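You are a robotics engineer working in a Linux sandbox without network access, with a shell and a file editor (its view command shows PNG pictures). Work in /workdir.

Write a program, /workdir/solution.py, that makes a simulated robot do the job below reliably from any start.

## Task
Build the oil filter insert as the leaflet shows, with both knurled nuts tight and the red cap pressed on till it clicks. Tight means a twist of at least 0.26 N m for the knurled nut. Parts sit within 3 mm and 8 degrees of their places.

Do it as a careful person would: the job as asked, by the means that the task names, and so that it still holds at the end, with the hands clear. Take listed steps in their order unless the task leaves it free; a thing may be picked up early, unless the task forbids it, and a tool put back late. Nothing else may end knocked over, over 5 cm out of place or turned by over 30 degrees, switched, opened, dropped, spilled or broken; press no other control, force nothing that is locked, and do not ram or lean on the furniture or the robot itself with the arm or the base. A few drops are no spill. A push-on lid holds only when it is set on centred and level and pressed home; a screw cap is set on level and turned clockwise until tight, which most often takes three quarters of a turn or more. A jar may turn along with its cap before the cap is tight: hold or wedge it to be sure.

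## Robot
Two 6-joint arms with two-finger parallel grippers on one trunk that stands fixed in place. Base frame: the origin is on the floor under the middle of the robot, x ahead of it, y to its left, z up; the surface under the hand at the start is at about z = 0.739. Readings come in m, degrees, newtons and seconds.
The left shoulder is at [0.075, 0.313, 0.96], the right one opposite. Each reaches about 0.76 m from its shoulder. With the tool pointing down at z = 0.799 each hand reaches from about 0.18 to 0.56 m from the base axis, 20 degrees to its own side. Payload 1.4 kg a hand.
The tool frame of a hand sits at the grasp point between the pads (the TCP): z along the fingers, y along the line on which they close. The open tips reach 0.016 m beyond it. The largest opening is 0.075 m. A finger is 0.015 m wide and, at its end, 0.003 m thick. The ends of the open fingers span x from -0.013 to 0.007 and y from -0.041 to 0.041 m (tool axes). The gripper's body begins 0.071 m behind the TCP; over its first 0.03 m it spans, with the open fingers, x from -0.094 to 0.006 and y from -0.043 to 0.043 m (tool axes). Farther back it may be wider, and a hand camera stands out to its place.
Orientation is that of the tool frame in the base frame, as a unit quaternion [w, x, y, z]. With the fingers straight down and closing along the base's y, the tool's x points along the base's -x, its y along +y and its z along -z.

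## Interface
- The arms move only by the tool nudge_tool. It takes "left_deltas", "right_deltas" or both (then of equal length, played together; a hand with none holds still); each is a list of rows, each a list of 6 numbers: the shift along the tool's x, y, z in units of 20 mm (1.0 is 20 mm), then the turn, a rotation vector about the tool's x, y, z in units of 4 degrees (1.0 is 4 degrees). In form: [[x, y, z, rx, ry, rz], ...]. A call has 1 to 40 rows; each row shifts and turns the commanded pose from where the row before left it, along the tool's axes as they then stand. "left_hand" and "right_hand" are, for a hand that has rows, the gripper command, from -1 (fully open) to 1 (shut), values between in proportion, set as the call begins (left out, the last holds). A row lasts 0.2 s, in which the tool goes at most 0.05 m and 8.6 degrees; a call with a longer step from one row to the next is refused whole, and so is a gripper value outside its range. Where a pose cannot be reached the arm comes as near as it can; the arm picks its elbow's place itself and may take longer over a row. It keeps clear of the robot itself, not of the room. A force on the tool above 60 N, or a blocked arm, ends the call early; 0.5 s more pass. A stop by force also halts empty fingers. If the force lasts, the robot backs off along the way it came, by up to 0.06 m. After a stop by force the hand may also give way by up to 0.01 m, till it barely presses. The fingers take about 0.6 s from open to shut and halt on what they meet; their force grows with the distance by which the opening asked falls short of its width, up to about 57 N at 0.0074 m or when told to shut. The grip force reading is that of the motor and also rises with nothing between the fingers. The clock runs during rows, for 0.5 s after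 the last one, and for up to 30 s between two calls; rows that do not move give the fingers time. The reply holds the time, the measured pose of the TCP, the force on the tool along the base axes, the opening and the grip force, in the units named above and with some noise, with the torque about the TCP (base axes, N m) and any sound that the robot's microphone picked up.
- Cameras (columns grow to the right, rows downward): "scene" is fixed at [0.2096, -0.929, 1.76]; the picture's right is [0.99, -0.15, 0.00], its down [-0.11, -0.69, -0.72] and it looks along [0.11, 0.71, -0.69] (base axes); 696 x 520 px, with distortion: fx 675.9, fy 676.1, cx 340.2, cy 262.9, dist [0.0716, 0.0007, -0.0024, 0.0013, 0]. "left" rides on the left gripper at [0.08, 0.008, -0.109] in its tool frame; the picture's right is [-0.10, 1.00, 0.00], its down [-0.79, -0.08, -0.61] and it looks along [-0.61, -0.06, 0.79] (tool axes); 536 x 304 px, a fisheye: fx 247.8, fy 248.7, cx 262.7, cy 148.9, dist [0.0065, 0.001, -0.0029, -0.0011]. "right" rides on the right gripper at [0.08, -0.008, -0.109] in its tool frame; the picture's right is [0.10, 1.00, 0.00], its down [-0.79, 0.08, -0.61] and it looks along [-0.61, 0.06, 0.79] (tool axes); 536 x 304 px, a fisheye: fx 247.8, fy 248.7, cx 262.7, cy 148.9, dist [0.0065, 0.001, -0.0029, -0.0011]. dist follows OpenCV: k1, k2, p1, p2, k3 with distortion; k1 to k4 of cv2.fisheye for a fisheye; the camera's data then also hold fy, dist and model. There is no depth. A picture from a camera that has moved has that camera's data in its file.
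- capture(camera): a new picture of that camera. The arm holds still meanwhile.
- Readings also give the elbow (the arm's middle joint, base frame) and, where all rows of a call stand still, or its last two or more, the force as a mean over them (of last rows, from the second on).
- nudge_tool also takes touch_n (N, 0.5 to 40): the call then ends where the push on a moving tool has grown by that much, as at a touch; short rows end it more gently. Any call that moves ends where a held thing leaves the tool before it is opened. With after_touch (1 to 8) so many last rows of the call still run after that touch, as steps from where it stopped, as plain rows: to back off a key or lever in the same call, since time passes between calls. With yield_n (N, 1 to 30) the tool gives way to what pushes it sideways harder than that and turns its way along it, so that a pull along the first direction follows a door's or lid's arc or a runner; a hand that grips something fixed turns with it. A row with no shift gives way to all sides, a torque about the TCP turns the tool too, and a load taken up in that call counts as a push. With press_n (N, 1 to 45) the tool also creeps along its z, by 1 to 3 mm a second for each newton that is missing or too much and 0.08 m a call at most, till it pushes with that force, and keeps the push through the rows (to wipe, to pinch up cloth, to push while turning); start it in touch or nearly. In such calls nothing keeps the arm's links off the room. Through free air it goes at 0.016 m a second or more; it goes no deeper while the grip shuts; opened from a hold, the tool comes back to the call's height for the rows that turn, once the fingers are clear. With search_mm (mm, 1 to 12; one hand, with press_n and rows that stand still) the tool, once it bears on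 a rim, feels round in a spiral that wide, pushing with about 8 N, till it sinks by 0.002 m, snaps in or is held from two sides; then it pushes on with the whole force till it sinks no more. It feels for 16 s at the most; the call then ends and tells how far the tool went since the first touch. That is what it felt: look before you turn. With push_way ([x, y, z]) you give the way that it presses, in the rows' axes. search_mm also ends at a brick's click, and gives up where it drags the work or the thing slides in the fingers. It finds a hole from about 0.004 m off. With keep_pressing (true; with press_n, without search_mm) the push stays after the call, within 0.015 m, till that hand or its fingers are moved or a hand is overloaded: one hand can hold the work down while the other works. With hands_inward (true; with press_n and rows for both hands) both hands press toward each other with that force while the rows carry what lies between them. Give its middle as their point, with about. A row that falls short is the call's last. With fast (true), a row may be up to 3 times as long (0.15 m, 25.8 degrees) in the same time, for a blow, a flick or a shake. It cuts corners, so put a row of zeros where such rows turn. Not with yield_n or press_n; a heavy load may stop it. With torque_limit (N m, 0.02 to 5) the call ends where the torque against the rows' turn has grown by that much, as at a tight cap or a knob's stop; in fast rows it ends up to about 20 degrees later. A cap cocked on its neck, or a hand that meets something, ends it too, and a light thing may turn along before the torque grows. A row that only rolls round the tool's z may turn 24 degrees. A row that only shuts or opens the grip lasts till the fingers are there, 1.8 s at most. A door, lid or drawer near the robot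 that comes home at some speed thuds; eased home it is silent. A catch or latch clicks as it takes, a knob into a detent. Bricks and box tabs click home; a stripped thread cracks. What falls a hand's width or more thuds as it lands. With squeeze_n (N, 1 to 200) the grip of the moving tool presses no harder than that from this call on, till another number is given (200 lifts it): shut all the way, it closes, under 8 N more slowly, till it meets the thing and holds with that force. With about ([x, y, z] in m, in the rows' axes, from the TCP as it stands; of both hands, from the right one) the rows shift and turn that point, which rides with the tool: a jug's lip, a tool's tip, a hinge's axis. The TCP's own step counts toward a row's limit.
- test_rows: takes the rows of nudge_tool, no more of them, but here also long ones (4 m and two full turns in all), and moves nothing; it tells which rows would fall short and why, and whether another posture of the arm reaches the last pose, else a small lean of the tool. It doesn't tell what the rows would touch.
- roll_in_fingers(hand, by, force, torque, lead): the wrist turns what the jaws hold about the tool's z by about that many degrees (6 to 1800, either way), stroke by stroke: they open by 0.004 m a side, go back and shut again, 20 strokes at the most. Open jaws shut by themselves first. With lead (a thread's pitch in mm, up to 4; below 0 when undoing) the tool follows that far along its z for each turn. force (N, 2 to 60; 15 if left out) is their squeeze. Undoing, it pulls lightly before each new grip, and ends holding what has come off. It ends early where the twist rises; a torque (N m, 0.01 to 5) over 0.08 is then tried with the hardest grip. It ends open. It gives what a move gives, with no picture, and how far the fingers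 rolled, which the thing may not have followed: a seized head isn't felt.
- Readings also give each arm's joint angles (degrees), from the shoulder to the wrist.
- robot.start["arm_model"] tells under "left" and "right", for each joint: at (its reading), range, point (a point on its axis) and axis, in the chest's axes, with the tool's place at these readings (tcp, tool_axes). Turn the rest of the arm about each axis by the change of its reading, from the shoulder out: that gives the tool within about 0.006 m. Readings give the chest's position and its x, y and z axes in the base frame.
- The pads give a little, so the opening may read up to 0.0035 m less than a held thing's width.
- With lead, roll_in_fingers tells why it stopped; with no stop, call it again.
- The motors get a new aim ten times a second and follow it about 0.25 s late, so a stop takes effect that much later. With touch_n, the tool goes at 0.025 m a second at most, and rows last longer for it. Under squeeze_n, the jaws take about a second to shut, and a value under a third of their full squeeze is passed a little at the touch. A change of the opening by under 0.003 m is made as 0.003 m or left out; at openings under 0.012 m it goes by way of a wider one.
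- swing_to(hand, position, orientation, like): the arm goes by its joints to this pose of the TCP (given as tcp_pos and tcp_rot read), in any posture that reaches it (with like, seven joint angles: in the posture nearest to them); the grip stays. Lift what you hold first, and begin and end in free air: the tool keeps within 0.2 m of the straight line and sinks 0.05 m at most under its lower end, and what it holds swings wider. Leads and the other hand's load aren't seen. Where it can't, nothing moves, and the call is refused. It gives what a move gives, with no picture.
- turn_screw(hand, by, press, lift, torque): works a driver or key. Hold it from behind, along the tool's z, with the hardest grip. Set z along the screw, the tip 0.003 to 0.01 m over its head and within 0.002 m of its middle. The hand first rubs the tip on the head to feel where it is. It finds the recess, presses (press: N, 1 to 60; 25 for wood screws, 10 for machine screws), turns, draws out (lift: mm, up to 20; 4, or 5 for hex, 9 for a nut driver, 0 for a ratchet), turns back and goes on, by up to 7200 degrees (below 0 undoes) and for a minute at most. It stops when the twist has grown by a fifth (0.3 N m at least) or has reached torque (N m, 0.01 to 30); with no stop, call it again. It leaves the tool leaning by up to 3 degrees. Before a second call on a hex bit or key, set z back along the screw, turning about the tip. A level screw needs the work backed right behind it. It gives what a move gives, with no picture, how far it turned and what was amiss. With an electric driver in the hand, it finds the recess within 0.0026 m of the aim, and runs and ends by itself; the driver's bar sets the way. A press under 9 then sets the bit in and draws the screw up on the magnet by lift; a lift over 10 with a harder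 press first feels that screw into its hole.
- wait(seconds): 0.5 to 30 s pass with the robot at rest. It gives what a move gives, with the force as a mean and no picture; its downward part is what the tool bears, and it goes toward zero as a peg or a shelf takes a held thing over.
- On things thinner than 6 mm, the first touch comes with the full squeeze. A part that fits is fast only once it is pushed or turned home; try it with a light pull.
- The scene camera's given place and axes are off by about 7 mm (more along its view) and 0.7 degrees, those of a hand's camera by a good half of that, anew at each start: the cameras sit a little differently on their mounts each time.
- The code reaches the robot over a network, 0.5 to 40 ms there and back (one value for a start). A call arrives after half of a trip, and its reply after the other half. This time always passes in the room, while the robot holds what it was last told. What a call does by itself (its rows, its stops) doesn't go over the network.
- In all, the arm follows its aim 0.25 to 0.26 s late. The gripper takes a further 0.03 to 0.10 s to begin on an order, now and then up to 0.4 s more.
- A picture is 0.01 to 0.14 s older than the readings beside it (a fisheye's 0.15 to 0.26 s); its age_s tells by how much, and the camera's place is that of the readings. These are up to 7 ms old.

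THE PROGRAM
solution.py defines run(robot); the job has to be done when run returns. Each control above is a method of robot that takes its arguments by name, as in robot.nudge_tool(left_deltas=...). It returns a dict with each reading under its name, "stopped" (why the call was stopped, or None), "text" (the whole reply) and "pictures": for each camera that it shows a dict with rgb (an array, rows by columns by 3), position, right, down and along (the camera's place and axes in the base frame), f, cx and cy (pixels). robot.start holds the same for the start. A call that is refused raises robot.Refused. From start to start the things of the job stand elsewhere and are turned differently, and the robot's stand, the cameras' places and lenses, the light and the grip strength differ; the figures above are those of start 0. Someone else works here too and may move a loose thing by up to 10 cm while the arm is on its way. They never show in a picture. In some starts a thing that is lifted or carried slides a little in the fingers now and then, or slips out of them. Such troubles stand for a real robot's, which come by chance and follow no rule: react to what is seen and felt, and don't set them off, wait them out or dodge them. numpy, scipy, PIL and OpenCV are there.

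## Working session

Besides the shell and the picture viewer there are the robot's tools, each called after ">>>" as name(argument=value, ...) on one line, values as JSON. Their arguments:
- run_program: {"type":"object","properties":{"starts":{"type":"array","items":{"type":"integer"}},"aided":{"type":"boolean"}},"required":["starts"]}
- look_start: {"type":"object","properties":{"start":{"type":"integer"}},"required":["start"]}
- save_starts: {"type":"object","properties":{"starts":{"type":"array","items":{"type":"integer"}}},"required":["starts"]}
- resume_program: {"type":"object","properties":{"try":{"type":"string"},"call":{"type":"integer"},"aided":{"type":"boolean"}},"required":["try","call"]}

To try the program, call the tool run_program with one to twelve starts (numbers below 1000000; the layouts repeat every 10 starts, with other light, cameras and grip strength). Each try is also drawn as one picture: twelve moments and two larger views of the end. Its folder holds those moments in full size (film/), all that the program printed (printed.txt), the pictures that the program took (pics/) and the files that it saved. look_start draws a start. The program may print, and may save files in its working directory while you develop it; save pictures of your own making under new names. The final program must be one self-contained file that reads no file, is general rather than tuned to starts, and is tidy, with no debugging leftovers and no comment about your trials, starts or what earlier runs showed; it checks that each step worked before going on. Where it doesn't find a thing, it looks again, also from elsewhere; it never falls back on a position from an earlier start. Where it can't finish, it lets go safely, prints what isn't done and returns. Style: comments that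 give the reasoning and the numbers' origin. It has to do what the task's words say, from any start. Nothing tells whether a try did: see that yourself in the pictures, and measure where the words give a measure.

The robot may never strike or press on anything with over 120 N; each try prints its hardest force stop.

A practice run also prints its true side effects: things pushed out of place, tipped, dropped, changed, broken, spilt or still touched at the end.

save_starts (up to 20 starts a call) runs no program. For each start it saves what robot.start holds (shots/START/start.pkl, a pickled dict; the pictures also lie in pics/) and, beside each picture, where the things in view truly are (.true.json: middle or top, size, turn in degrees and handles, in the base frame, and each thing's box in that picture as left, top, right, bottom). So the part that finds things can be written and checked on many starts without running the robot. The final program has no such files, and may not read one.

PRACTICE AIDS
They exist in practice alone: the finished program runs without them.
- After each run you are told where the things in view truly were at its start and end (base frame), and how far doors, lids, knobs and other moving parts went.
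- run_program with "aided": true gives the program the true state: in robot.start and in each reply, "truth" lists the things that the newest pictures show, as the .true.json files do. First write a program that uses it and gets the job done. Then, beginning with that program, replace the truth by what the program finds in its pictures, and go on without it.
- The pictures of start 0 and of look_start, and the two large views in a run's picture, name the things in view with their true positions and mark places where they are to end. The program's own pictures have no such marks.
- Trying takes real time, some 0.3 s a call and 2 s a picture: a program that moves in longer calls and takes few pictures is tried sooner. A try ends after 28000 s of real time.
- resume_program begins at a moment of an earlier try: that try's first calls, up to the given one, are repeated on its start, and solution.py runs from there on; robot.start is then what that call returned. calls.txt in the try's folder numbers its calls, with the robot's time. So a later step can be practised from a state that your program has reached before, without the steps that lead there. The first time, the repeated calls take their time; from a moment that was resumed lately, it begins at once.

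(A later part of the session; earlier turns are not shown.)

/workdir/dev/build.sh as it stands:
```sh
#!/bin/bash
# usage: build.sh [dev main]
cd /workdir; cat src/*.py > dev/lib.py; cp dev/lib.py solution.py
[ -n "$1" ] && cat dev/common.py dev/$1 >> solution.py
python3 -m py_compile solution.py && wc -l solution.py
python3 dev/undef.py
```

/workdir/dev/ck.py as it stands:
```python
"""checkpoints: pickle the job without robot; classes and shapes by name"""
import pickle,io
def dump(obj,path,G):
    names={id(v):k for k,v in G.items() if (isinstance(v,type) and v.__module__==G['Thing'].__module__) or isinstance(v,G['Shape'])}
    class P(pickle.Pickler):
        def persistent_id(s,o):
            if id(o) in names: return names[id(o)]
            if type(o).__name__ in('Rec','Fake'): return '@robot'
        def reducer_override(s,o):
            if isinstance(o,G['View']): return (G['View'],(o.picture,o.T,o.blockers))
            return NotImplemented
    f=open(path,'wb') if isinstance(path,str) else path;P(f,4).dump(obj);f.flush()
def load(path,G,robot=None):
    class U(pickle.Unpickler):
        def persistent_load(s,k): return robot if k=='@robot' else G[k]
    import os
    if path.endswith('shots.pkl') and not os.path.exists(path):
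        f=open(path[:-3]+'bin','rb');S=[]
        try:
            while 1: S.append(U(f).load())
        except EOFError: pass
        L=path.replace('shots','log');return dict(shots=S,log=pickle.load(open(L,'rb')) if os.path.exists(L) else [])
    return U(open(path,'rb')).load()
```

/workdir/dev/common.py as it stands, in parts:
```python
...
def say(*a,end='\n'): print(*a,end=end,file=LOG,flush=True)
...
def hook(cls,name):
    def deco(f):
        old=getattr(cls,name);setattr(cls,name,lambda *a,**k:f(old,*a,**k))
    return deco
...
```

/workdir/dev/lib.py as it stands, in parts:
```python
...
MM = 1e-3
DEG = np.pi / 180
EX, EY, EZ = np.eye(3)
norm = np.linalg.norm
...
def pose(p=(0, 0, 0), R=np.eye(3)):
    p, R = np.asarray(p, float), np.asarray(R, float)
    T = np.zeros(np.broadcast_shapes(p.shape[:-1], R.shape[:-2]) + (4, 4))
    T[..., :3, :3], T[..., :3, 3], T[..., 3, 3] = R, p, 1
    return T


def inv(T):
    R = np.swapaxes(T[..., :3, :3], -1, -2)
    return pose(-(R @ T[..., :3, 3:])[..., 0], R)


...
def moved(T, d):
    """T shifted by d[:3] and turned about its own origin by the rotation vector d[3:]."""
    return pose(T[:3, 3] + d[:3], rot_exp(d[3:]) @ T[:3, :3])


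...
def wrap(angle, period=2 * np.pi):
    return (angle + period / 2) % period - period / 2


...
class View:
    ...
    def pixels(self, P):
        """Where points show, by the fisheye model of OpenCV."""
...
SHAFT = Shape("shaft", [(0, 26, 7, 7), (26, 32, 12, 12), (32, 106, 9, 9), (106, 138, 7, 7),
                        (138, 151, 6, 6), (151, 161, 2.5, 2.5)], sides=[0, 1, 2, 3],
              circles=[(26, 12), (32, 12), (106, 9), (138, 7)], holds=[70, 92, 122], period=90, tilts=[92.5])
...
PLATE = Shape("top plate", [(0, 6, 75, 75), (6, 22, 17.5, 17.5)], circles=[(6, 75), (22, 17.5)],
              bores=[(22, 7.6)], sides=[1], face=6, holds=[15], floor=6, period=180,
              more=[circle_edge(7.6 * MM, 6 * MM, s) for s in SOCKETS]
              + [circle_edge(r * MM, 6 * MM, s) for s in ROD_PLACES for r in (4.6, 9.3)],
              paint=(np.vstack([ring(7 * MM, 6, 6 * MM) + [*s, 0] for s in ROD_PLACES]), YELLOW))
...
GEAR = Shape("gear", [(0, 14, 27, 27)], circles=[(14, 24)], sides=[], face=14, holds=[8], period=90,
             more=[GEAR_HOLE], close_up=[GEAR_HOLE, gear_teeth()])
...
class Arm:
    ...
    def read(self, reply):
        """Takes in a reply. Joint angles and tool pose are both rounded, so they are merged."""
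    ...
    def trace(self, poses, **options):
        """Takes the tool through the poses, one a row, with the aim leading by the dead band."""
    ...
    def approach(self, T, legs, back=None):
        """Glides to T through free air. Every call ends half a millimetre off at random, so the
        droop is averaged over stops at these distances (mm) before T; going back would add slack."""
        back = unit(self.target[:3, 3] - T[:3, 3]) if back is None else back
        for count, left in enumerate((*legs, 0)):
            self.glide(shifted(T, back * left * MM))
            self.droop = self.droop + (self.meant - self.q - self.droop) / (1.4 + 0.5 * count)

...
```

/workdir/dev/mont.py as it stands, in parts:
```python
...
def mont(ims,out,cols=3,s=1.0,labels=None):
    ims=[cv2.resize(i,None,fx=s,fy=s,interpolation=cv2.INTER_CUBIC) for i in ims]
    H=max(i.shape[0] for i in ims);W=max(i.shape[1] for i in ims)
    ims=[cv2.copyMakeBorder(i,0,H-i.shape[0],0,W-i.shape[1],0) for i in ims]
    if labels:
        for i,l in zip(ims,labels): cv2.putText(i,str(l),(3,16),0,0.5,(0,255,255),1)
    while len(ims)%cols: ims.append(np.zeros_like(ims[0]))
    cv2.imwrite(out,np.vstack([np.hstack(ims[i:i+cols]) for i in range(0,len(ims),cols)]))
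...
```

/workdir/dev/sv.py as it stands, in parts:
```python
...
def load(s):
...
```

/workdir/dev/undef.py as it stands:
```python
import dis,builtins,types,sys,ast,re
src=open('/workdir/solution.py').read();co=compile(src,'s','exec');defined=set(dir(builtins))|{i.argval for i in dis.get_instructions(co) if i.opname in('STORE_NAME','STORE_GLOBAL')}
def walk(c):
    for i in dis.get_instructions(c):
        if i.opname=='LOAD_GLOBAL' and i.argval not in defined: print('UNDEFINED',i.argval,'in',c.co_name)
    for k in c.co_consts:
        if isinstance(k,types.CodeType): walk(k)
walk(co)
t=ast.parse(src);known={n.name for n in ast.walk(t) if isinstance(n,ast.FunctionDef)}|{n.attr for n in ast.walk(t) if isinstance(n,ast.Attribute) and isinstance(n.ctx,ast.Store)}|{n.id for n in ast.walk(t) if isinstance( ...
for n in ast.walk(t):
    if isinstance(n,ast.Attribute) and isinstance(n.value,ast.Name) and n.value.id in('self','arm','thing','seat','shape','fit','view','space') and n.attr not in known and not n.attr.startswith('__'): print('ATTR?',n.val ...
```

```bash
cd /workdir/dev && cat > main_f.py <<'E'
import os,json
RNG=np.random.default_rng(int.from_bytes(os.urandom(4),'little'))
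def state(arm):
    T={t['name']:t for t in arm.reply['truth']};b,s=T['bronze bush'],T['drive shaft']
    return np.r_[(np.array(s['centre'])-b['centre'])*1e3-[0,0,69],b['yaw'],s['yaw'],s.get('tilt',0),b['centre'][2]*1e3,arm.width*1e3]
def record(*a):
    say(*a)
@hook(Job,'lower')
def _(old,b,arm,goal,place):
    if arm.held.shape is not SHAFT: return old(b,arm,goal,place)
    mouth=pose(13*MM*EZ)
    def at(level,a=0,side=0,tilt=0,c=0): return moved(goal@mouth,np.r_[side*MM*np.cos(a),side*MM*np.sin(a),level*MM,tilt*DEG*np.cos(c),tilt*DEG*np.sin(c),0])@inv(mouth)@inv(arm.grip)
    arm.approach(at(28.5),(6,4,2),EZ);arm.trace([at(z) for z in(26,24,22,20)])
    s0=last=state(arm);say('\nstart',s0)
    for k,tag in enumerate(open('/workdir/tmp/exp.txt').read().split()):
        tag=RNG.choice(tag.split('|'));a,c=RNG.uniform(0,6.28,2);t=2.5*('t' in tag);side=1.5 if 's' in tag else 3
        if tag[0]=='A': P=[at(z,a,side,t,c) for z in np.r_[20,20,np.linspace(20,1,17),np.linspace(1,20,17)]]
        if tag[0]=='B': P=[at(z,a+i*.05,side,t,c) for i,z in enumerate([20]+[10,1,10,20]*9)]
        if tag[0]=='F': P=[at(z,a+i*.05,side,t,c) for i,z in enumerate([20]+[8,-4,-4,8,20]*7)]
        if tag[0]=='C': P=[at(5,a+x,side,t,c) for x in np.linspace(0,6.28,37)]
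        if tag[0]=='D': P=[at(19,a+x,side,t,c) for x in np.linspace(0,6.28,37)]
        try: arm.trace(P)
        except Trouble as e: say(e)
        s=state(arm);ev=abs(wrap(s[3]-last[3],360))>6 or abs(wrap(s[4]-last[4],360))>2.5 or abs(s[6]-s0[6])>1.5
        say('X',tag,int(ev),s);last=s
        if abs(s[6]-s0[6])>1.5 or s[5]>5 or s[2]>25 or abs(s[7]-s0[7])>1 or arm.reply['stopped']: break
    raise KeyboardInterrupt
E
./build.sh main_f.py; echo 034_start33/ck256 > ../tmp/resume.txt; python3 -c "print('B|F '*14+'A|C|D|At|Ct '*60)" > ../tmp/exp.txt
```

```text
1920 solution.py
ATTR? fit any 1447
```

>>> resume_program(try="034_start33", call=256, aided=true)

```text
start 33: the program ran to its end; ended at 612 s after 27 calls; force stops 0; side effects: none; picture: runs/035_start33/film.png
truly, at the start (base frame, m): filter candle middle [0.373, 0.377, 0.802], turned -79.0 degrees; filter candle middle [0.428, 0.388, 0.802], turned -79.0 degrees; filter candle middle [0.384, 0.322, 0.802], turned -79.0 degrees; filter candle middle [0.439, 0.333, 0.802], turned -79.0 degrees; filter candle middle [0.471, -0.008, 0.802], turned -88.0 degrees; filter candle middle [0.527, -0.006, 0.802], turned -88.0 degrees; filter candle middle [0.474, -0.064, 0.802], turned -88.0 degrees; filter candle middle [0.53, -0.062, 0.802], turned -88.0 degrees; distance tube middle [0.377, 0.578, 0.813], turned -94.0 degrees; distance tube middle [0.368, 0.463, 0.813], turned -94.0 degrees; bronze bush middle [0.527, 0.344, 0.745], turned 39.0 degrees; drive shaft middle [0.372, 0.52, 0.817], turned -94.0 degrees; top plate middle [0.593, -0.191, 0.742], turned 13.0 degrees; gear wheel middle [0.355, -0.099, 0.738], turned -98.0 degrees; retaining cap middle [0.247, 0.508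, 0.738], turned -43.0 degrees; knurled nut middle [0.426, -0.25, 0.739], turned -118.0 degrees
truly, at the end (base frame, m): filter candle middle [0.373, 0.377, 0.802], turned -79.0 degrees; filter candle middle [0.428, 0.388, 0.802], turned -79.0 degrees; filter candle middle [0.384, 0.322, 0.802], turned -79.0 degrees; filter candle middle [0.525, 0.165, 0.818], turned -101.0 degrees; filter candle middle [0.472, -0.009, 0.802], turned -88.0 degrees; filter candle middle [0.527, -0.006, 0.802], turned -87.0 degrees; filter candle middle [0.474, -0.065, 0.802], turned -87.0 degrees; filter candle middle [0.53, -0.062, 0.802], turned -87.0 degrees; distance tube middle [0.377, 0.578, 0.813], turned -94.0 degrees; distance tube middle [0.368, 0.463, 0.813], turned -94.0 degrees; bronze bush middle [0.463, 0.137, 0.768], turned -20.0 degrees; drive shaft middle [0.368, -0.002, 0.741], turned 145.0 degrees; top plate middle [0.593, -0.191, 0.742], turned 13.0 degrees; gear wheel middle [0.354, -0.1, 0.738], turned -97.0 degrees; retaining cap middle [0.247, 0.508, 0.738], turned -43.0 degrees; knurled nut middle [0.426, -0.25, 0.739], turned -118.0 degrees
```

```bash
cd /workdir; cat runs/035*/log.txt
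```

```text
256 shaft l 25/92  seen 0.2,-1.1,0.6 80 at 0.1,1.3,0.7 grip -0.3,-0.4,0.2 79  grip -0.2,-0.1,0.2 74 B
start [   0.     0.    20.   -10.  -176.     0.   768.    16.9]
X F 0 [   0.    -1.    20.    -9.  -176.     1.   768.    16.9]
X F 0 [   1.     1.    22.   -10.  -176.     1.   768.    16.9]
X F 0 [   1.     0.    20.    -9.  -176.     1.   768.    16.9]
X B 0 [   2.     0.    21.    -9.  -176.     1.   768.    16.9]
X B 0 [   0.     0.    20.    -8.  -176.     0.   768.    16.9]
X F 0 [   1.     0.    21.    -8.  -176.     1.   768.    16.9]
X F 0 [   1.     1.    22.    -4.  -176.     1.   768.    16.9]
the shaft slipped out of the fingers
X B 1 [ -95. -139.  -96.  -20.  145.   92.  768.    0.]
```

```bash
cd /workdir; python3 -c "print('A|B|C|D|F|At|Ct|Ft '*60)" > tmp/exp.txt
```

```text
(no output)
```

>>> resume_program(try="034_start33", call=256, aided=true)

```text
start 33: the program ran to its end; ended at 599 s after 25 calls; force stops 0; side effects: cf shaft is still touched; picture: runs/036_start33/film.png
truly, at the start (base frame, m): filter candle middle [0.373, 0.377, 0.802], turned -79.0 degrees; filter candle middle [0.428, 0.388, 0.802], turned -79.0 degrees; filter candle middle [0.384, 0.322, 0.802], turned -79.0 degrees; filter candle middle [0.439, 0.333, 0.802], turned -79.0 degrees; filter candle middle [0.471, -0.008, 0.802], turned -88.0 degrees; filter candle middle [0.527, -0.006, 0.802], turned -88.0 degrees; filter candle middle [0.474, -0.064, 0.802], turned -88.0 degrees; filter candle middle [0.53, -0.062, 0.802], turned -88.0 degrees; distance tube middle [0.377, 0.578, 0.813], turned -94.0 degrees; distance tube middle [0.368, 0.463, 0.813], turned -94.0 degrees; bronze bush middle [0.527, 0.344, 0.745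], turned 39.0 degrees; drive shaft middle [0.372, 0.52, 0.817], turned -94.0 degrees; top plate middle [0.593, -0.191, 0.742], turned 13.0 degrees; gear wheel middle [0.355, -0.099, 0.738], turned -98.0 degrees; retaining cap middle [0.247, 0.508, 0.738], turned -43.0 degrees; knurled nut middle [0.426, -0.25, 0.739], turned -118.0 degrees
truly, at the end (base frame, m): filter candle middle [0.373, 0.377, 0.802], turned -79.0 degrees; filter candle middle [0.428, 0.388, 0.802], turned -79.0 degrees; filter candle middle [0.384, 0.322, 0.802], turned -79.0 degrees; filter candle middle [0.525, 0.165, 0.818], turned -101.0 degrees; filter candle middle [0.471, -0.008, 0.802], turned -88.0 degrees; filter candle middle [0.527, -0.006, 0.802], turned -88.0 degrees; filter candle middle [0.474, -0.064, 0.802], turned -88.0 degrees; filter candle middle [0.53, -0.062, 0.802], turned -88.0 degrees; distance tube middle [0.377, 0.578, 0.813], turned -94.0 degrees; distance tube middle [0.368, 0.463, 0.813], turned -94.0 degrees; bronze bush middle [0.469, 0.14, 0.784], turned 135.0 degrees; drive shaft middle [0.471, 0.139, 0.854], turned -109.0 degrees; top plate middle [0.593, -0.191, 0.742], turned 13.0 degrees; gear wheel middle [0.355, -0.099, 0.738], turned -98.0 degrees; retaining cap middle [0.247, 0.508, 0.738], turned -43.0 degrees; knurled nut middle [0.426, -0.25, 0.739], turned -118.0 degrees
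```

>>> resume_program(try="034_start33", call=256, aided=true)

```text
start 33: the program ran to its end; ended at 599 s after 25 calls; force stops 0; side effects: cf shaft is still touched; picture: runs/037_start33/film.png
truly, at the start (base frame, m): filter candle middle [0.373, 0.377, 0.802], turned -79.0 degrees; filter candle middle [0.428, 0.388, 0.802], turned -79.0 degrees; filter candle middle [0.384, 0.322, 0.802], turned -79.0 degrees; filter candle middle [0.439, 0.333, 0.802], turned -79.0 degrees; filter candle middle [0.471, -0.008, 0.802], turned -88.0 degrees; filter candle middle [0.527, -0.006, 0.802], turned -88.0 degrees; filter candle middle [0.474, -0.064, 0.802], turned -88.0 degrees; filter candle middle [0.53, -0.062, 0.802], turned -88.0 degrees; distance tube middle [0.377, 0.578, 0.813], turned -94.0 degrees; distance tube middle [0.368, 0.463, 0.813], turned -94.0 degrees; bronze bush middle [0.527, 0.344, 0.745], turned 39.0 degrees; drive shaft middle [0.372, 0.52, 0.817], turned -94.0 degrees; top plate middle [0.593, -0.191, 0.742], turned 13.0 degrees; gear wheel middle [0.355, -0.099, 0.738], turned -98.0 degrees; retaining cap middle [0.247, 0.508, 0.738], turned -43.0 degrees; knurled nut middle [0.426, -0.25, 0.739], turned -118.0 degrees
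truly, at the end (base frame, m): filter candle middle [0.373, 0.377, 0.802], turned -79.0 degrees; filter candle middle [0.428, 0.388, 0.802], turned -79.0 degrees; filter candle middle [0.384, 0.322, 0.802], turned -79.0 degrees; filter candle middle [0.525, 0.165, 0.818], turned -101.0 degrees; filter candle middle [0.471, -0.008, 0.802], turned -88.0 degrees; filter candle middle [0.527, -0.006, 0.802], turned -88.0 degrees; filter candle middle [0.474, -0.064, 0.802], turned -88.0 degrees; filter candle middle [0.53, -0.062, 0.802], turned -88.0 degrees; distance tube middle [0.377, 0.578, 0.813], turned -94.0 degrees; distance tube middle [0.368, 0.463, 0.813], turned -94.0 degrees; bronze bush middle [0.469, 0.144, 0.784], turned 171.0 degrees; drive shaft middle [0.469, 0.141, 0.858], turned 177.0 degrees; top plate middle [0.593, -0.191, 0.742], turned 13.0 degrees; gear wheel middle [0.355, -0.099, 0.738], turned -98.0 degrees; retaining cap middle [0.247, 0.508, 0.738], turned -43.0 degrees; knurled nut middle [0.426, -0.25, 0.739], turned -118.0 degrees
```

>>> resume_program(try="034_start33", call=256, aided=true)

```text
start 33: the program ran to its end; ended at 641 s after 30 calls; force stops 0; side effects: cf shaft is still touched; picture: runs/038_start33/film.png
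truly, at the start (base frame, m): filter candle middle [0.373, 0.377, 0.802], turned -79.0 degrees; filter candle middle [0.428, 0.388, 0.802], turned -79.0 degrees; filter candle middle [0.384, 0.322, 0.802], turned -79.0 degrees; filter candle middle [0.439, 0.333, 0.802], turned -79.0 degrees; filter candle middle [0.471, -0.008, 0.802], turned -88.0 degrees; filter candle middle [0.527, -0.006, 0.802], turned -88.0 degrees; filter candle middle [0.474, -0.064, 0.802], turned -88.0 degrees; filter candle middle [0.53, -0.062, 0.802], turned -88.0 degrees; distance tube middle [0.377, 0.578, 0.813], turned -94.0 degrees; distance tube middle [0.368, 0.463, 0.813], turned -94.0 degrees; bronze bush middle [0.527, 0.344, 0.745], turned 39.0 degrees; drive shaft middle [0.372, 0.52, 0.817], turned -94.0 degrees; top plate middle [0.593, -0.191, 0.742], turned 13.0 degrees; gear wheel middle [0.355, -0.099, 0.738], turned -98.0 degrees; retaining cap middle [0.247, 0.508, 0.738], turned -43.0 degrees; knurled nut middle [0.426, -0.25, 0.739], turned -118.0 degrees
truly, at the end (base frame, m): filter candle middle [0.373, 0.377, 0.802], turned -79.0 degrees; filter candle middle [0.428, 0.388, 0.802], turned -79.0 degrees; filter candle middle [0.384, 0.322, 0.802], turned -79.0 degrees; filter candle middle [0.526, 0.165, 0.818], turned -31.0 degrees; filter candle middle [0.471, -0.008, 0.802], turned -88.0 degrees; filter candle middle [0.527, -0.006, 0.802], turned -88.0 degrees; filter candle middle [0.474, -0.064, 0.802], turned -88.0 degrees; filter candle middle [0.53, -0.062, 0.802], turned -88.0 degrees; distance tube middle [0.377, 0.578, 0.813], turned -94.0 degrees; distance tube middle [0.368, 0.463, 0.813], turned -94.0 degrees; bronze bush middle [0.671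, 0.0, 0.746], turned 65.0 degrees; drive shaft middle [0.458, 0.151, 0.864], turned 168.0 degrees; top plate middle [0.593, -0.191, 0.742], turned 13.0 degrees; gear wheel middle [0.355, -0.099, 0.738], turned -98.0 degrees; retaining cap middle [0.247, 0.508, 0.738], turned -43.0 degrees; knurled nut middle [0.426, -0.25, 0.739], turned -118.0 degrees
```

>>> resume_program(try="034_start33", call=256, aided=true)

```text
start 33: the program ran to its end; ended at 583 s after 23 calls; force stops 0; side effects: cf shaft is still touched; picture: runs/039_start33/film.png
truly, at the start (base frame, m): filter candle middle [0.373, 0.377, 0.802], turned -79.0 degrees; filter candle middle [0.428, 0.388, 0.802], turned -79.0 degrees; filter candle middle [0.384, 0.322, 0.802], turned -79.0 degrees; filter candle middle [0.439, 0.333, 0.802], turned -79.0 degrees; filter candle middle [0.471, -0.008, 0.802], turned -88.0 degrees; filter candle middle [0.527, -0.006, 0.802], turned -88.0 degrees; filter candle middle [0.474, -0.064, 0.802], turned -88.0 degrees; filter candle middle [0.53, -0.062, 0.802], turned -88.0 degrees; distance tube middle [0.377, 0.578, 0.813], turned -94.0 degrees; distance tube middle [0.368, 0.463, 0.813], turned -94.0 degrees; bronze bush middle [0.527, 0.344, 0.745], turned 39.0 degrees; drive shaft middle [0.372, 0.52, 0.817], turned -94.0 degrees; top plate middle [0.593, -0.191, 0.742], turned 13.0 degrees; gear wheel middle [0.355, -0.099, 0.738], turned -98.0 degrees; retaining cap middle [0.247, 0.508, 0.738], turned -43.0 degrees; knurled nut middle [0.426, -0.25, 0.739], turned -118.0 degrees
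truly, at the end (base frame, m): filter candle middle [0.373, 0.377, 0.802], turned -79.0 degrees; filter candle middle [0.428, 0.388, 0.802], turned -79.0 degrees; filter candle middle [0.384, 0.322, 0.802], turned -79.0 degrees; filter candle middle [0.525, 0.165, 0.818], turned -101.0 degrees; filter candle middle [0.471, -0.008, 0.802], turned -88.0 degrees; filter candle middle [0.527, -0.006, 0.802], turned -88.0 degrees; filter candle middle [0.474, -0.064, 0.802], turned -88.0 degrees; filter candle middle [0.53, -0.062, 0.802], turned -88.0 degrees; distance tube middle [0.377, 0.578, 0.813], turned -94.0 degrees; distance tube middle [0.368, 0.463, 0.813], turned -94.0 degrees; bronze bush middle [0.471, 0.141, 0.784], turned 14.0 degrees; drive shaft middle [0.469, 0.142, 0.855], turned 158.0 degrees; top plate middle [0.593, -0.191, 0.742], turned 13.0 degrees; gear wheel middle [0.355, -0.099, 0.738], turned -98.0 degrees; retaining cap middle [0.247, 0.508, 0.738], turned -43.0 degrees; knurled nut middle [0.426, -0.25, 0.739], turned -118.0 degrees
```

>>> resume_program(try="034_start33", call=256, aided=true)

```text
start 33: the program ran to its end; ended at 651 s after 31 calls; force stops 0; side effects: cf shaft is still touched; picture: runs/040_start33/film.png
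truly, at the start (base frame, m): filter candle middle [0.373, 0.377, 0.802], turned -79.0 degrees; filter candle middle [0.428, 0.388, 0.802], turned -79.0 degrees; filter candle middle [0.384, 0.322, 0.802], turned -79.0 degrees; filter candle middle [0.439, 0.333, 0.802], turned -79.0 degrees; filter candle middle [0.471, -0.008, 0.802], turned -88.0 degrees; filter candle middle [0.527, -0.006, 0.802], turned -88.0 degrees; filter candle middle [0.474, -0.064, 0.802], turned -88.0 degrees; filter candle middle [0.53, -0.062, 0.802], turned -88.0 degrees; distance tube middle [0.377, 0.578, 0.813], turned -94.0 degrees; distance tube middle [0.368, 0.463, 0.813], turned -94.0 degrees; bronze bush middle [0.527, 0.344, 0.745], turned 39.0 degrees; drive shaft middle [0.372, 0.52, 0.817], turned -94.0 degrees; top plate middle [0.593, -0.191, 0.742], turned 13.0 degrees; gear wheel middle [0.355, -0.099, 0.738], turned -98.0 degrees; retaining cap middle [0.247, 0.508, 0.738], turned -43.0 degrees; knurled nut middle [0.426, -0.25, 0.739], turned -118.0 degrees
truly, at the end (base frame, m): filter candle middle [0.373, 0.377, 0.802], turned -79.0 degrees; filter candle middle [0.428, 0.388, 0.802], turned -79.0 degrees; filter candle middle [0.384, 0.322, 0.802], turned -79.0 degrees; filter candle middle [0.525, 0.165, 0.818], turned -101.0 degrees; filter candle middle [0.471, -0.008, 0.802], turned -88.0 degrees; filter candle middle [0.527, -0.006, 0.802], turned -88.0 degrees; filter candle middle [0.474, -0.064, 0.802], turned -88.0 degrees; filter candle middle [0.53, -0.062, 0.802], turned -88.0 degrees; distance tube middle [0.377, 0.578, 0.813], turned -94.0 degrees; distance tube middle [0.368, 0.463, 0.813], turned -94.0 degrees; bronze bush middle [0.47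, 0.142, 0.771], turned -103.0 degrees; drive shaft middle [0.47, 0.142, 0.856], turned -180.0 degrees; top plate middle [0.593, -0.191, 0.742], turned 13.0 degrees; gear wheel middle [0.355, -0.099, 0.738], turned -98.0 degrees; retaining cap middle [0.247, 0.508, 0.738], turned -43.0 degrees; knurled nut middle [0.426, -0.25, 0.739], turned -118.0 degrees
```

```bash
cd /workdir; cat > dev/t55.sh <<'E'
for r in "$@"; do f=/workdir/runs/$r*/log.txt; echo $r $(grep '^X' $f | awk '{printf "%s%s ",$2,($3==1?"!":"")}') $(grep '^X' $f | tail -2| cut -d'[' -f2); done
E
sh dev/t55.sh 036 037 038 039 040
```

```text
036 Ct F! Ft Ft! B A! 4. -2. 18. 7. -109. 4. 768. 17.2] 1. -2. 1. 134. -109. 2. 784. 17.2]
037 F C B At! Ct At! 1. -3. 5. -168. 179. 2. 768. 17.2] 0. -3. 5. 171. 177. 1. 784. 17.2]
038 At At D Ft A B At A Ct F F! 0. -1. 22. -8. -177. 0. 768. 16.9] -213. 151. 49. 65. 168. 42. 746. 17.2]
039 Ct B B! F! -1. 1. 18. 62. 153. 1. 769. 17.2] -2. 1. 2. 14. 158. 1. 784. 17.2]
040 A D B C Ct C B D B B At Ft! 0. 3. 18. -14. -176. 3. 768. 16.9] 0. 0. 16. -137. -180. 1. 771. 17.6]
```

```bash
cd /workdir
for s in 032_start28 033_start3{0,1,2,3,4,5,6,7,8,9}; do echo "= $s"; grep -E '^[0-9]+ (top p|gear|shaft)' runs/$s/log.txt | head -3 | sed -E 's/ (seen|at|grip) [-0-9.,]+( [0-9]+)?( B)?//g; s/  +/ /g' | cut -c1-420; done
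```

```text
= 032_start28
150 shaft l 25/92 hover -0.5,1.0,27.7 end -0.1,-1.0,0.1 askew 0.02
532 top p r 30/15 hover 0.6,-0.4,40.0 end 0.3,-0.2,1.5 askew 0.31
885 gear r 30/8 hover -0.1,-0.1,14.1 end 0.3,0.5,0.5 askew 0.22
= 033_start30
137 shaft l 25/92 hover 1.0,0.5,29.0 end 0.2,0.2,0.6 askew 0.19
516 top p r 35/15 hover -0.1,0.2,36.9 end 0.4,0.8,0.5 askew 0.09
780 gear l 20/8 hover 0.9,0.5,14.3 caught 6.8,-4.9,11.2 end 6.9,-4.9,11.0 TROUBLE 808 the gear does not sit right in the fingers
= 033_start31
138 shaft l 40/92 hover 1.6,-0.4,29.5 end 1.2,-0.2,0.1 askew 0.05
518 top p r 45/15 hover -0.0,-0.1,37.8 caught 1.0,0.6,2.0 caught 0.8,0.1,1.7 caught 0.9,0.4,1.8 end 1.1,-0.2,2.3 askew 0.36
1076 gear l 40/8 hover -0.2,0.3,12.5 end 0.8,-0.1,0.3 askew 0.05
= 033_start32
137 shaft l 30/92 hover -0.1,1.2,27.4 caught 1.9,-0.9,3.5 end 2.5,-1.4,0.7 askew 0.06
530 top p r 45/15 hover -0.1,-0.5,37.3 end 0.1,1.4,0.9 askew 0.30
870 gear l 35/8 hover 0.2,0.3,14.5 end -0.3,-0.4,0.4 askew 0.10
= 033_start33
137 shaft l 25/92 hover 1.5,-0.3,29.9 end 1.2,-1.0,0.1 askew 3.21 askew 0.97 askew 0.41 askew 0.06
518 top p r 40/15 hover 0.7,0.3,38.3 caught -0.7,1.3,19.9 end -0.6,1.2,1.1 askew 0.40
777 gear l 15/8 hover 0.8,-0.5,17.5 caught 0.9,-0.3,12.1 end 1.2,-0.2,12.7 hover 1.1,-0.1,16.4 caught 0.9,-0.4,12.1 end 0.5,-0.8,14.7 hover 0.3,0.4,13.6 caught 1.2,-0.7,11.5 end -0.5,0.0,16.2 hover 0.3,-0.1,15.8 caught 0.4,0.2,12.3 end 1.3,0.1,13.6 hover -0.2,-0.3,14.4 end 0.4,0.4,0.9 askew 0.19
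= 033_start34
138 shaft l 25/92 hover -0.6,0.3,29.4 end 0.6,-0.0,0.0 askew 0.70 TROUBLE 163 the left arm was stopped in row 4 (left hand): the force on the tool passed its limit N (the readings are from after the stop); the commanded pose is now the measured one
= 033_start35
259 shaft l 25/92 hover -1.3,0.6,27.4 end 0.1,-0.9,0.3 askew 0.20
664 top p r 40/15 hover 0.0,-0.5,36.9 caught 5.0,0.8,34.0 TROUBLE 687 the top plate slipped out of the fingers
= 033_start36
137 shaft l 45/70 hover 0.0,0.2,28.2 end 0.0,-0.9,0.1 askew 0.45 askew 0.25 askew 0.17
= 033_start37
137 shaft l 25/92 hover 0.2,0.0,28.7 end 1.1,-0.2,-0.4 askew 0.19
513 top p r 50/15 hover 0.4,0.6,38.0 end 0.4,0.3,1.4 askew 0.14
813 gear l 35/8 hover 0.1,-0.6,14.0 end 0.8,-1.3,1.3 askew 0.31
= 033_start38
137 shaft l 25/92 hover 0.7,0.1,27.6 end 0.5,-1.0,0.3 askew 0.44 askew 0.10
520 top p r 30/15 hover 0.4,0.2,40.1 caught -0.1,0.8,37.5 end 0.2,-0.5,0.8 askew 0.19
839 gear r 30/8 hover -0.2,-0.2,14.9 end -0.5,-0.7,0.6 askew 0.20
= 033_start39
137 shaft l 40/92 hover 1.9,0.8,27.6 caught 0.9,-0.6,4.1 caught 1.4,-0.5,3.9 caught 1.7,-0.6,4.1 end 1.0,-0.6,5.2 hover -0.6,0.3,28.6 caught 9.4,-8.4,14.8 caught 8.7,-6.2,14.3 caught 5.7,-6.0,5.3 end 1.6,1.2,-0.1 askew 2.71 askew 1.82 askew 0.31 askew 0.17 TROUBLE 206 the shaft is not where it should be
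```

```bash
cd /workdir/dev; cat show.py mont.py; cat ../src/b_vision.py
```

```text
"""show.py run n1 n2 ... : shots with overlays"""
from sv import *
import sys
d=ck.load('../runs/%s/shots.pkl'%sys.argv[1],vars(lib));ims=[];L=[]
print([s['n'] for s in d['shots']])
for s in d['shots']:
    if str(s['n']) in sys.argv[2:]:
        v=s['view'];v.T=s['T0'];TH=s['things']
        out=[sh.outline(v,T,np.vstack([a.columns(shifted(b,-2*MM*EZ),MM) for a,b in TH if b is not T and not (sh is BASE and a is BASE_FOOT)])) for sh,T in TH]
        im=cv2.resize(((v.picture['rgb'][...,::-1]/255.)**.7*255).astype(np.uint8),None,fx=1.8,fy=1.8,interpolation=cv2.INTER_CUBIC)
        for u in (v.pixels(np.vstack(out)[:,:3])+.5)*1.8-.5: cv2.circle(im,tuple((u*8).round().astype(int).tolist()),5,(0,255,0),-1,cv2.LINE_AA,3)
        ims.append(im);L.append(s['n'])
        if os.environ.get('TR'): print(s['n'],[(t['name'],t['centre'],t.get('yaw'),{k:x for k,x in t.items() if k not in('name','centre','yaw','box','size')}) for t in s['truth'] or [] if any(k in t['name'] for k in os.environ['TR'].split(','))])
if ims: mont(ims,'../tmp/m.png',2,labels=L)
import sys,cv2,numpy as np
def mont(ims,out,cols=3,s=1.0,labels=None):
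    ims=[cv2.resize(i,None,fx=s,fy=s,interpolation=cv2.INTER_CUBIC) for i in ims]
    H=max(i.shape[0] for i in ims);W=max(i.shape[1] for i in ims)
    ims=[cv2.copyMakeBorder(i,0,H-i.shape[0],0,W-i.shape[1],0) for i in ims]
    if labels:
        for i,l in zip(ims,labels): cv2.putText(i,str(l),(3,16),0,0.5,(0,255,255),1)
    while len(ims)%cols: ims.append(np.zeros_like(ims[0]))
    cv2.imwrite(out,np.vstack([np.hstack(ims[i:i+cols]) for i in range(0,len(ims),cols)]))
if __name__=='__main__':
    out,cols,s=sys.argv[1],int(sys.argv[2]),float(sys.argv[3]);f=sys.argv[4:]
    mont([cv2.imread(x) for x in f],out,cols,s,[x.split('/')[-1][:-4] for x in f])

# ---------------------------------------------------------------- pictures

def sample(image, uv):
    """Bilinear reading of an image at any array of pixel positions."""
    flat = uv.reshape(-1, 2).astype(np.float32)
    rows = np.zeros((-(-max(len(flat), 1) // 512) * 512, 2), np.float32)
    rows[:len(flat)] = flat
    out = cv2.remap(image, rows.reshape(-1, 512, 2), None, cv2.INTER_LINEAR,
                    borderMode=cv2.BORDER_REPLICATE)
    return out.reshape((-1,) + image.shape[2:])[:len(flat)].reshape(uv.shape[:-1] + image.shape[2:])


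def given_pose(picture):
    U, _, V = np.linalg.svd(np.array([picture["right"], picture["down"], picture["along"]]).T)
    return pose(picture["position"], U @ V)


class View:
    """A picture with its camera's pose T, and the convex pieces of the hand that block it."""

    def __init__(self, picture, T, blockers=()):
        self.picture, self.T, self.blockers = picture, T, blockers
        self.focus = np.array([picture["f"], picture["fy"]])
        self.middle = np.array([picture["cx"], picture["cy"]])
        self.dist = np.array(picture["dist"])
        self.size = np.array(picture["rgb"].shape[1::-1])

    @property
    @functools.lru_cache(6)
    def light(self):
        """Blur spreads light, not grey values: only in linear light does an edge stay in place."""
        return cv2.LUT(np.asarray(self.picture["rgb"], np.uint8), np.float32(np.linspace(0, 1, 256) ** 2.2))

    @property
    def eye(self):
        return self.T[:3, 3]

    def pixels(self, P):
        """Where points show, by the fisheye model of OpenCV."""
        X = (P - self.eye) @ self.T[:3, :3]
        r = np.hypot(X[..., 0], X[..., 1]) + 1e-12
        t = np.arctan2(r, X[..., 2])
        s, k = np.minimum(t * t, 2.0), self.dist
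        xy = X[..., :2] * (t * (1 + s * (k[0] + s * (k[1] + s * (k[2] + s * k[3])))) / r)[..., None]
        return xy * self.focus + self.middle

    def pixel_rates(self, P):
        """Pixels of the points, and how they move per metre (n x 2 x 3)."""
        uv = self.pixels(P)
        return uv, np.stack([(self.pixels(P + 1e-5 * e) - uv) * 1e5 for e in np.eye(3)], -1)

    def framed(self, uv, border=2.0):
        inside = ((uv > border) & (uv < self.size - 1 - border)).all(-1)
        return inside & (norm(uv - self.size / 2, axis=-1) < self.size[0] / 2 - border)  # black corners

    @functools.lru_cache(6)
    def slopes(self):
        """Relative change of each colour per pixel, across and down."""
        soft = cv2.GaussianBlur(self.light, (0, 0), 0.8)
        level = cv2.GaussianBlur(self.light, (0, 0), 1.5) + DARKNESS
        return [cv2.Sobel(soft, -1, *d, scale=1 / 8) / level for d in ((1, 0), (0, 1))]

    def sees(self, P, columns=()):
        """Which points are in the picture and not behind the hand or one of the columns."""
        seen = self.framed(self.pixels(P))
        P = P[seen]
        way = self.eye - P
        free = ~pierces(P, way, np.reshape(columns, (-1, 8))).any(1)
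        for planes in self.blockers:
            planes = planes @ inv(self.T)
            start, rate = planes[:, :3] @ P.T + planes[:, 3:], planes[:, :3] @ way.T
            cut = -start / np.where(abs(rate) < 1e-9, 1e-9, rate)
            enter = np.where(rate <= -1e-9, cut, 0).max(0, initial=0)
            free &= enter >= np.where(rate > -1e-9, cut, 1).min(0, initial=1)
        seen[seen] = free
        return seen


DARKNESS = 0.012  # linear light below which a picture is mostly grain


def pierces(P, way, columns):
    """Whether the stretch from P to P + way runs through each column (foot, axis, height, radius)."""
    foot, axis, height, radius = columns[:, :3], columns[:, 3:6], columns[:, 6], columns[:, 7]
    z, dz = P @ axis.T - (foot * axis).sum(1), way @ axis.T
    dz = np.where(abs(dz) < 1e-9, 1e-9, dz)
    a = (way * way).sum(1, keepdims=True) - dz * dz + 1e-12
    b = (P * way).sum(1, keepdims=True) - way @ foot.T - z * dz
    square = b * b - a * (cdist(P, foot, "sqeuclidean") - z * z - radius ** 2)
    root = np.sqrt(np.maximum(square, 0))
    enter = np.maximum(np.maximum((-b - root) / a, np.minimum(-z / dz, (height - z) / dz)), 0)
    leave = np.minimum(np.minimum((-b + root) / a, np.maximum(-z / dz, (height - z) / dz)), 1)
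    return (square > 0) & (enter < leave)


# An outline is an array with a row for each point on an edge: its place (3), the edge's
# direction (3), the direction out of the thing (3), and whether it is brighter outside (1),
# darker (-1) or may be either (0).

def circle_edge(radius, z, centre=(0, 0), brighter=0, pitch=2 * MM):
    out = ring(1.0, int(np.clip(2 * np.pi * radius / pitch, 12, 90)))
    return np.c_[out * radius + [*centre, z], np.cross(EZ, out), out, np.full(len(out), brighter)]


def line_edge(a, b, out, brighter=0, pitch=2.5 * MM):
    a, b = np.asarray(a, float), np.asarray(b, float)
    count = int(np.clip(norm(b - a) / pitch, 2, 30))
    t = (np.arange(count)[:, None] + 0.5) / count
    return np.c_[a + t * (b - a), np.tile(np.r_[unit(b - a), out, brighter], (count, 1))]


def box_edge(half, z, brighter=0, pitch=2.5 * MM):
    corners = np.array([[1, 1, 0], [-1, 1, 0], [-1, -1, 0], [1, -1, 0], [1, 1, 0]]) * [*half, 0] + z * EZ
    return np.vstack([line_edge(a, b, np.cross(unit(b - a), EZ), brighter, pitch)
                      for a, b in zip(corners, corners[1:])])


def carried(T, outline):
    R = T[:3, :3].T
    return np.c_[apply(T, outline[:, :3]), outline[:, 3:6] @ R, outline[:, 6:9] @ R, outline[:, 9]]


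def carry_columns(T, columns):
    return np.c_[apply(T, columns[:, :3]), columns[:, 3:6] @ T[:3, :3].T, columns[:, 6:]]


def across(view, outline):
    """Pixels of an outline, its outward normals in the picture, and the pixels' rates."""
    uv, rates = view.pixel_rates(outline[:, :3])
    along = unit((rates @ outline[:, 3:6, None])[..., 0])
    normal = np.c_[-along[:, 1], along[:, 0]]
    outward = ((rates @ outline[:, 6:9, None])[..., 0] * normal).sum(1)
    return uv, normal * np.where(outward < 0, -1, 1)[:, None], rates


def find_edges(view, outline, window):
    """How many pixels outside of each outline point the picture's edge lies, how surely (0 to 1),
    and how many pixels the point moves that way per metre."""
    uv, normal, rates = across(view, outline)
    steps = np.arange(-window - 3, window + 3.01, 0.5)
    line = uv[:, None] + normal[:, None] * steps[:, None]
    beside = (normal[:, ::-1] * [1, -1])[:, None] * 0.8
    profile = sample(view.light, np.array([line - beside, line, line + beside])).mean(0)
    level = profile.mean(1, keepdims=True)
    level = (level + level.mean(2, keepdims=True)) / 2 + DARKNESS
    slope = 2 * gaussian_filter1d(profile / level, 1.5, axis=1, order=1)
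    size = np.sqrt((slope ** 2).mean(2))
    peak = (size[:, 1:-1] > size[:, :-2]) & (size[:, 1:-1] >= size[:, 2:])
    peak &= (slope.mean(2)[:, 1:-1] * outline[:, 9:] >= 0) & (abs(steps[1:-1]) <= window)
    # A step of a tenth in brightness gives 0.04 a pixel, which is just above grain and wood figure.
    sure = size[:, 1:-1] ** 2 / (size[:, 1:-1] ** 2 + 0.05 ** 2) * peak
    best = (sure * size[:, 1:-1] ** 0.5 * np.exp(-(steps[1:-1] / window) ** 2)).argmax(1)
    row = np.arange(len(uv))
    a, b, c = (size[row, best + k] for k in range(3))
    found = steps[best + 1] + 0.25 * np.clip((a - c) / np.minimum(a - 2 * b + c, -1e-9), -2, 2)
    return found, sure[row, best], (normal[:, :, None] * rates).sum(1)


def edge_strength(view, uv, normal, brighter):
    """0 to 1: how clear an edge with this normal the picture has at each pixel position."""
    gx, gy = (sample(s, uv) for s in view.slopes())
    nx, ny = normal[..., :1].astype(np.float32), normal[..., 1:].astype(np.float32)
    slope, cross = gx * nx + gy * ny, gy * nx - gx * ny
    size = np.maximum((slope ** 2 - 2 * cross ** 2).mean(-1), 0)
    return size / (size + 0.07 ** 2) * (slope.mean(-1) * brighter >= 0) * view.framed(uv)


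def best_pose(views, outline_of, T, poses):
    """The one of the poses, all near T, at which the outline meets the most edges, and their share."""
    total, count = np.zeros(len(poses)), 0
    for view in views:
        outline = outline_of(view, T)
        outline = outline[::len(outline) // 120 + 1]
        if len(outline):
            _, normal, _ = across(view, outline)
            uv = view.pixels(apply(poses @ inv(T), outline[:, :3]))
            total += edge_strength(view, uv, normal, outline[:, 9]).sum(1)
            count += len(outline)
    return poses[total.argmax()] if count else T, total.max() / max(count, 1)


class Fit:
    """Lays an outline on the edges in the views, starting at the pose start.

    outline_of(view, T) gives the visible outline; prior is the inverse covariance (6 x 6) of the
    pose about expected. Afterwards T is the pose, support the share of the outline that has an
    edge within a pixel, and H and g are the normal equations of the pictures alone at T.
    """
    PIXEL = 0.45  # neighbouring points err together, so this is about twice their scatter

    def __init__(self, views, outline_of, expected, prior, start=None, windows=(5, 3, 2, 1.5, 1.5)):
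        self.T = expected if start is None else start
        self.H, self.g, self.support, self.count = np.zeros((6, 6)), np.zeros(6), 0.0, 0
        for window in windows:
            rows = []
            for view in views:
                outline = outline_of(view, self.T)
                if len(outline):
                    found, sure, rate = find_edges(view, outline, window)
                    rows.append(np.c_[found, sure, rate, np.cross(outline[:, :3] - self.T[:3, 3], rate)])
            if not rows:
                return
            rows = np.vstack(rows)
            found, sure, J = rows[:, 0], rows[:, 1], rows[:, 2:]
            pull, step = prior @ offset(expected, self.T), np.zeros(6)
            for scale in np.linspace(0.8, 0.4, 5) * window:
                weight = sure / (1 + ((found - J @ step) / scale) ** 2) ** 2 / self.PIXEL ** 2
                self.H = J.T @ (J * weight[:, None])
                step = np.linalg.solve(self.H + prior, J.T @ (weight * found) + pull)
            self.T = moved(self.T, step)
            left = found - J @ step
            self.g = J.T @ (weight * left)
            self.count, self.support = len(left), float((sure * (abs(left) < 1)).mean())


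def belief(shift, tilt, R=np.eye(3)):
    """Inverse covariance of a pose from its spreads along and about the axes R."""
    P = np.zeros((6, 6))
    P[:3, :3] = R / np.broadcast_to(shift, 3) ** 2 @ R.T
    P[3:, 3:] = R / np.broadcast_to(tilt, 3) ** 2 @ R.T
    return P


class Chart:
    """The views laid flat on the level plane at height z and averaged.

    Only what lies at that height falls on the same spot in all of them. An edge is kept as a
    complex number with twice its normal's angle, so that it adds up whichever side is brighter.
    """
    STEP, BLOCK = 1.25 * MM, 4  # a pixel covers 1.4 mm of the bench from 0.35 m

    def __init__(self, views, low, high, z, columns=()):
        axes = [np.arange(a, b, self.STEP * self.BLOCK) for a, b in zip(low, high)]
        self.corner = np.array(low) - self.STEP * (self.BLOCK - 1) / 2
        spots = grid(*axes, [z])
        fine = lambda a: cv2.resize(a.reshape(*map(len, axes), -1).astype(np.float32), None,
                                    fx=self.BLOCK, fy=self.BLOCK)
        self.edges, self.colour, total = 0j, 0.0, 0.5  # a spot that only one view shows counts for less
        for view in views:
            way = view.eye - spots
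            weight = fine(view.sees(spots, columns) * np.clip(way[:, 2] * 0.4 ** 3 / norm(way, axis=1) ** 4, 0, 2))
            flat = np.log(cv2.GaussianBlur(sample(view.light, fine(view.pixels(spots))), (0, 0), 0.6) + DARKNESS)
            slope = (cv2.Scharr(flat, -1, 0, 1) + 1j * cv2.Scharr(flat, -1, 1, 0)) / 32
            edge = (slope * slope).mean(2)
            self.edges += weight * edge / (abs(edge) + 0.08 ** 2)
            self.colour += weight[..., None] * flat
            total += weight
        self.edges /= total
        self.colour /= total[..., None]

    def mean_at(self, field, points, weights=1.0):
        """For each cell, the weighted mean of a field at these points about it."""
        cells = np.round(points[:, :2] / self.STEP).astype(int)
        reach = abs(cells).max()
        stencil = np.zeros((2 * reach + 1, 2 * reach + 1), np.float32)
        np.add.at(stencil, tuple(reach + cells.T), weights / len(cells))
        return cv2.filter2D(np.float32(field), -1, stencil, borderType=cv2.BORDER_CONSTANT)

    def edges_met(self, outline):
        normals = (outline[:, 6] + 1j * outline[:, 7]) ** 2
        return self.mean_at(self.edges.real, outline, normals.real) + self.mean_at(self.edges.imag, outline, normals.imag)

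    def painted(self, spots, hue):
        return self.mean_at(np.clip(self.colour @ hue, 0, 1), spots)

    def peaks(self, score_of, yaws, count, apart):
        """The upright poses that score best; score_of(T) scores all cells for the turn T."""
        best, best_yaw = np.zeros((2, *self.edges.shape))
        for yaw in yaws:
            score = score_of(upright((0, 0, 0), yaw))
            best_yaw[score > best] = yaw
            best = np.maximum(best, score)
        cells = np.argwhere(best == maximum_filter(best, 2 * int(apart / self.STEP) + 1))
        cells = cells[np.argsort(-best[tuple(cells.T)])[:count]]
        return [upright([*(self.corner + cell * self.STEP), 0], best_yaw[tuple(cell)]) for cell in cells]
```

```bash
cd /workdir/dev; cat > t56.py <<'E'
from sv import *
import sys
ims=[];L=[]
for run in sys.argv[1:]:
    d=ck.load('../runs/%s/shots.pkl'%run,vars(lib));SH=d['shots'];pick=[]
    held=lambda x,S:x['k'] is not None and x['things'][x['k']][0] is S and norm(x['things'][x['k']][1][:2,3])<.02
    i=max(i for i,x in enumerate(SH) if held(x,PLATE));pick.append(SH[i+1])
    pick+=[x for x in SH if held(x,GEAR)][:1]
    for x in pick:
        v=x['view'];c=v.pixels(np.array([0,0,.175]));s=3;w,h=110,90
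        A=np.array([[s,0,(w/2-c[0])*s],[0,s,(h/2-c[1])*s]])
        ims.append(cv2.warpAffine(((v.picture['rgb'][...,::-1]/255.)**.8*255).astype(np.uint8),A,(w*s,h*s),flags=cv2.INTER_CUBIC));L.append(run[-2:]+':%d'%x['n'])
mont(ims,'../tmp/m.png',4,labels=L)
E
python3 t56.py 033_start3{0,1,2,3,7,8}
```

```text
(no output)
```

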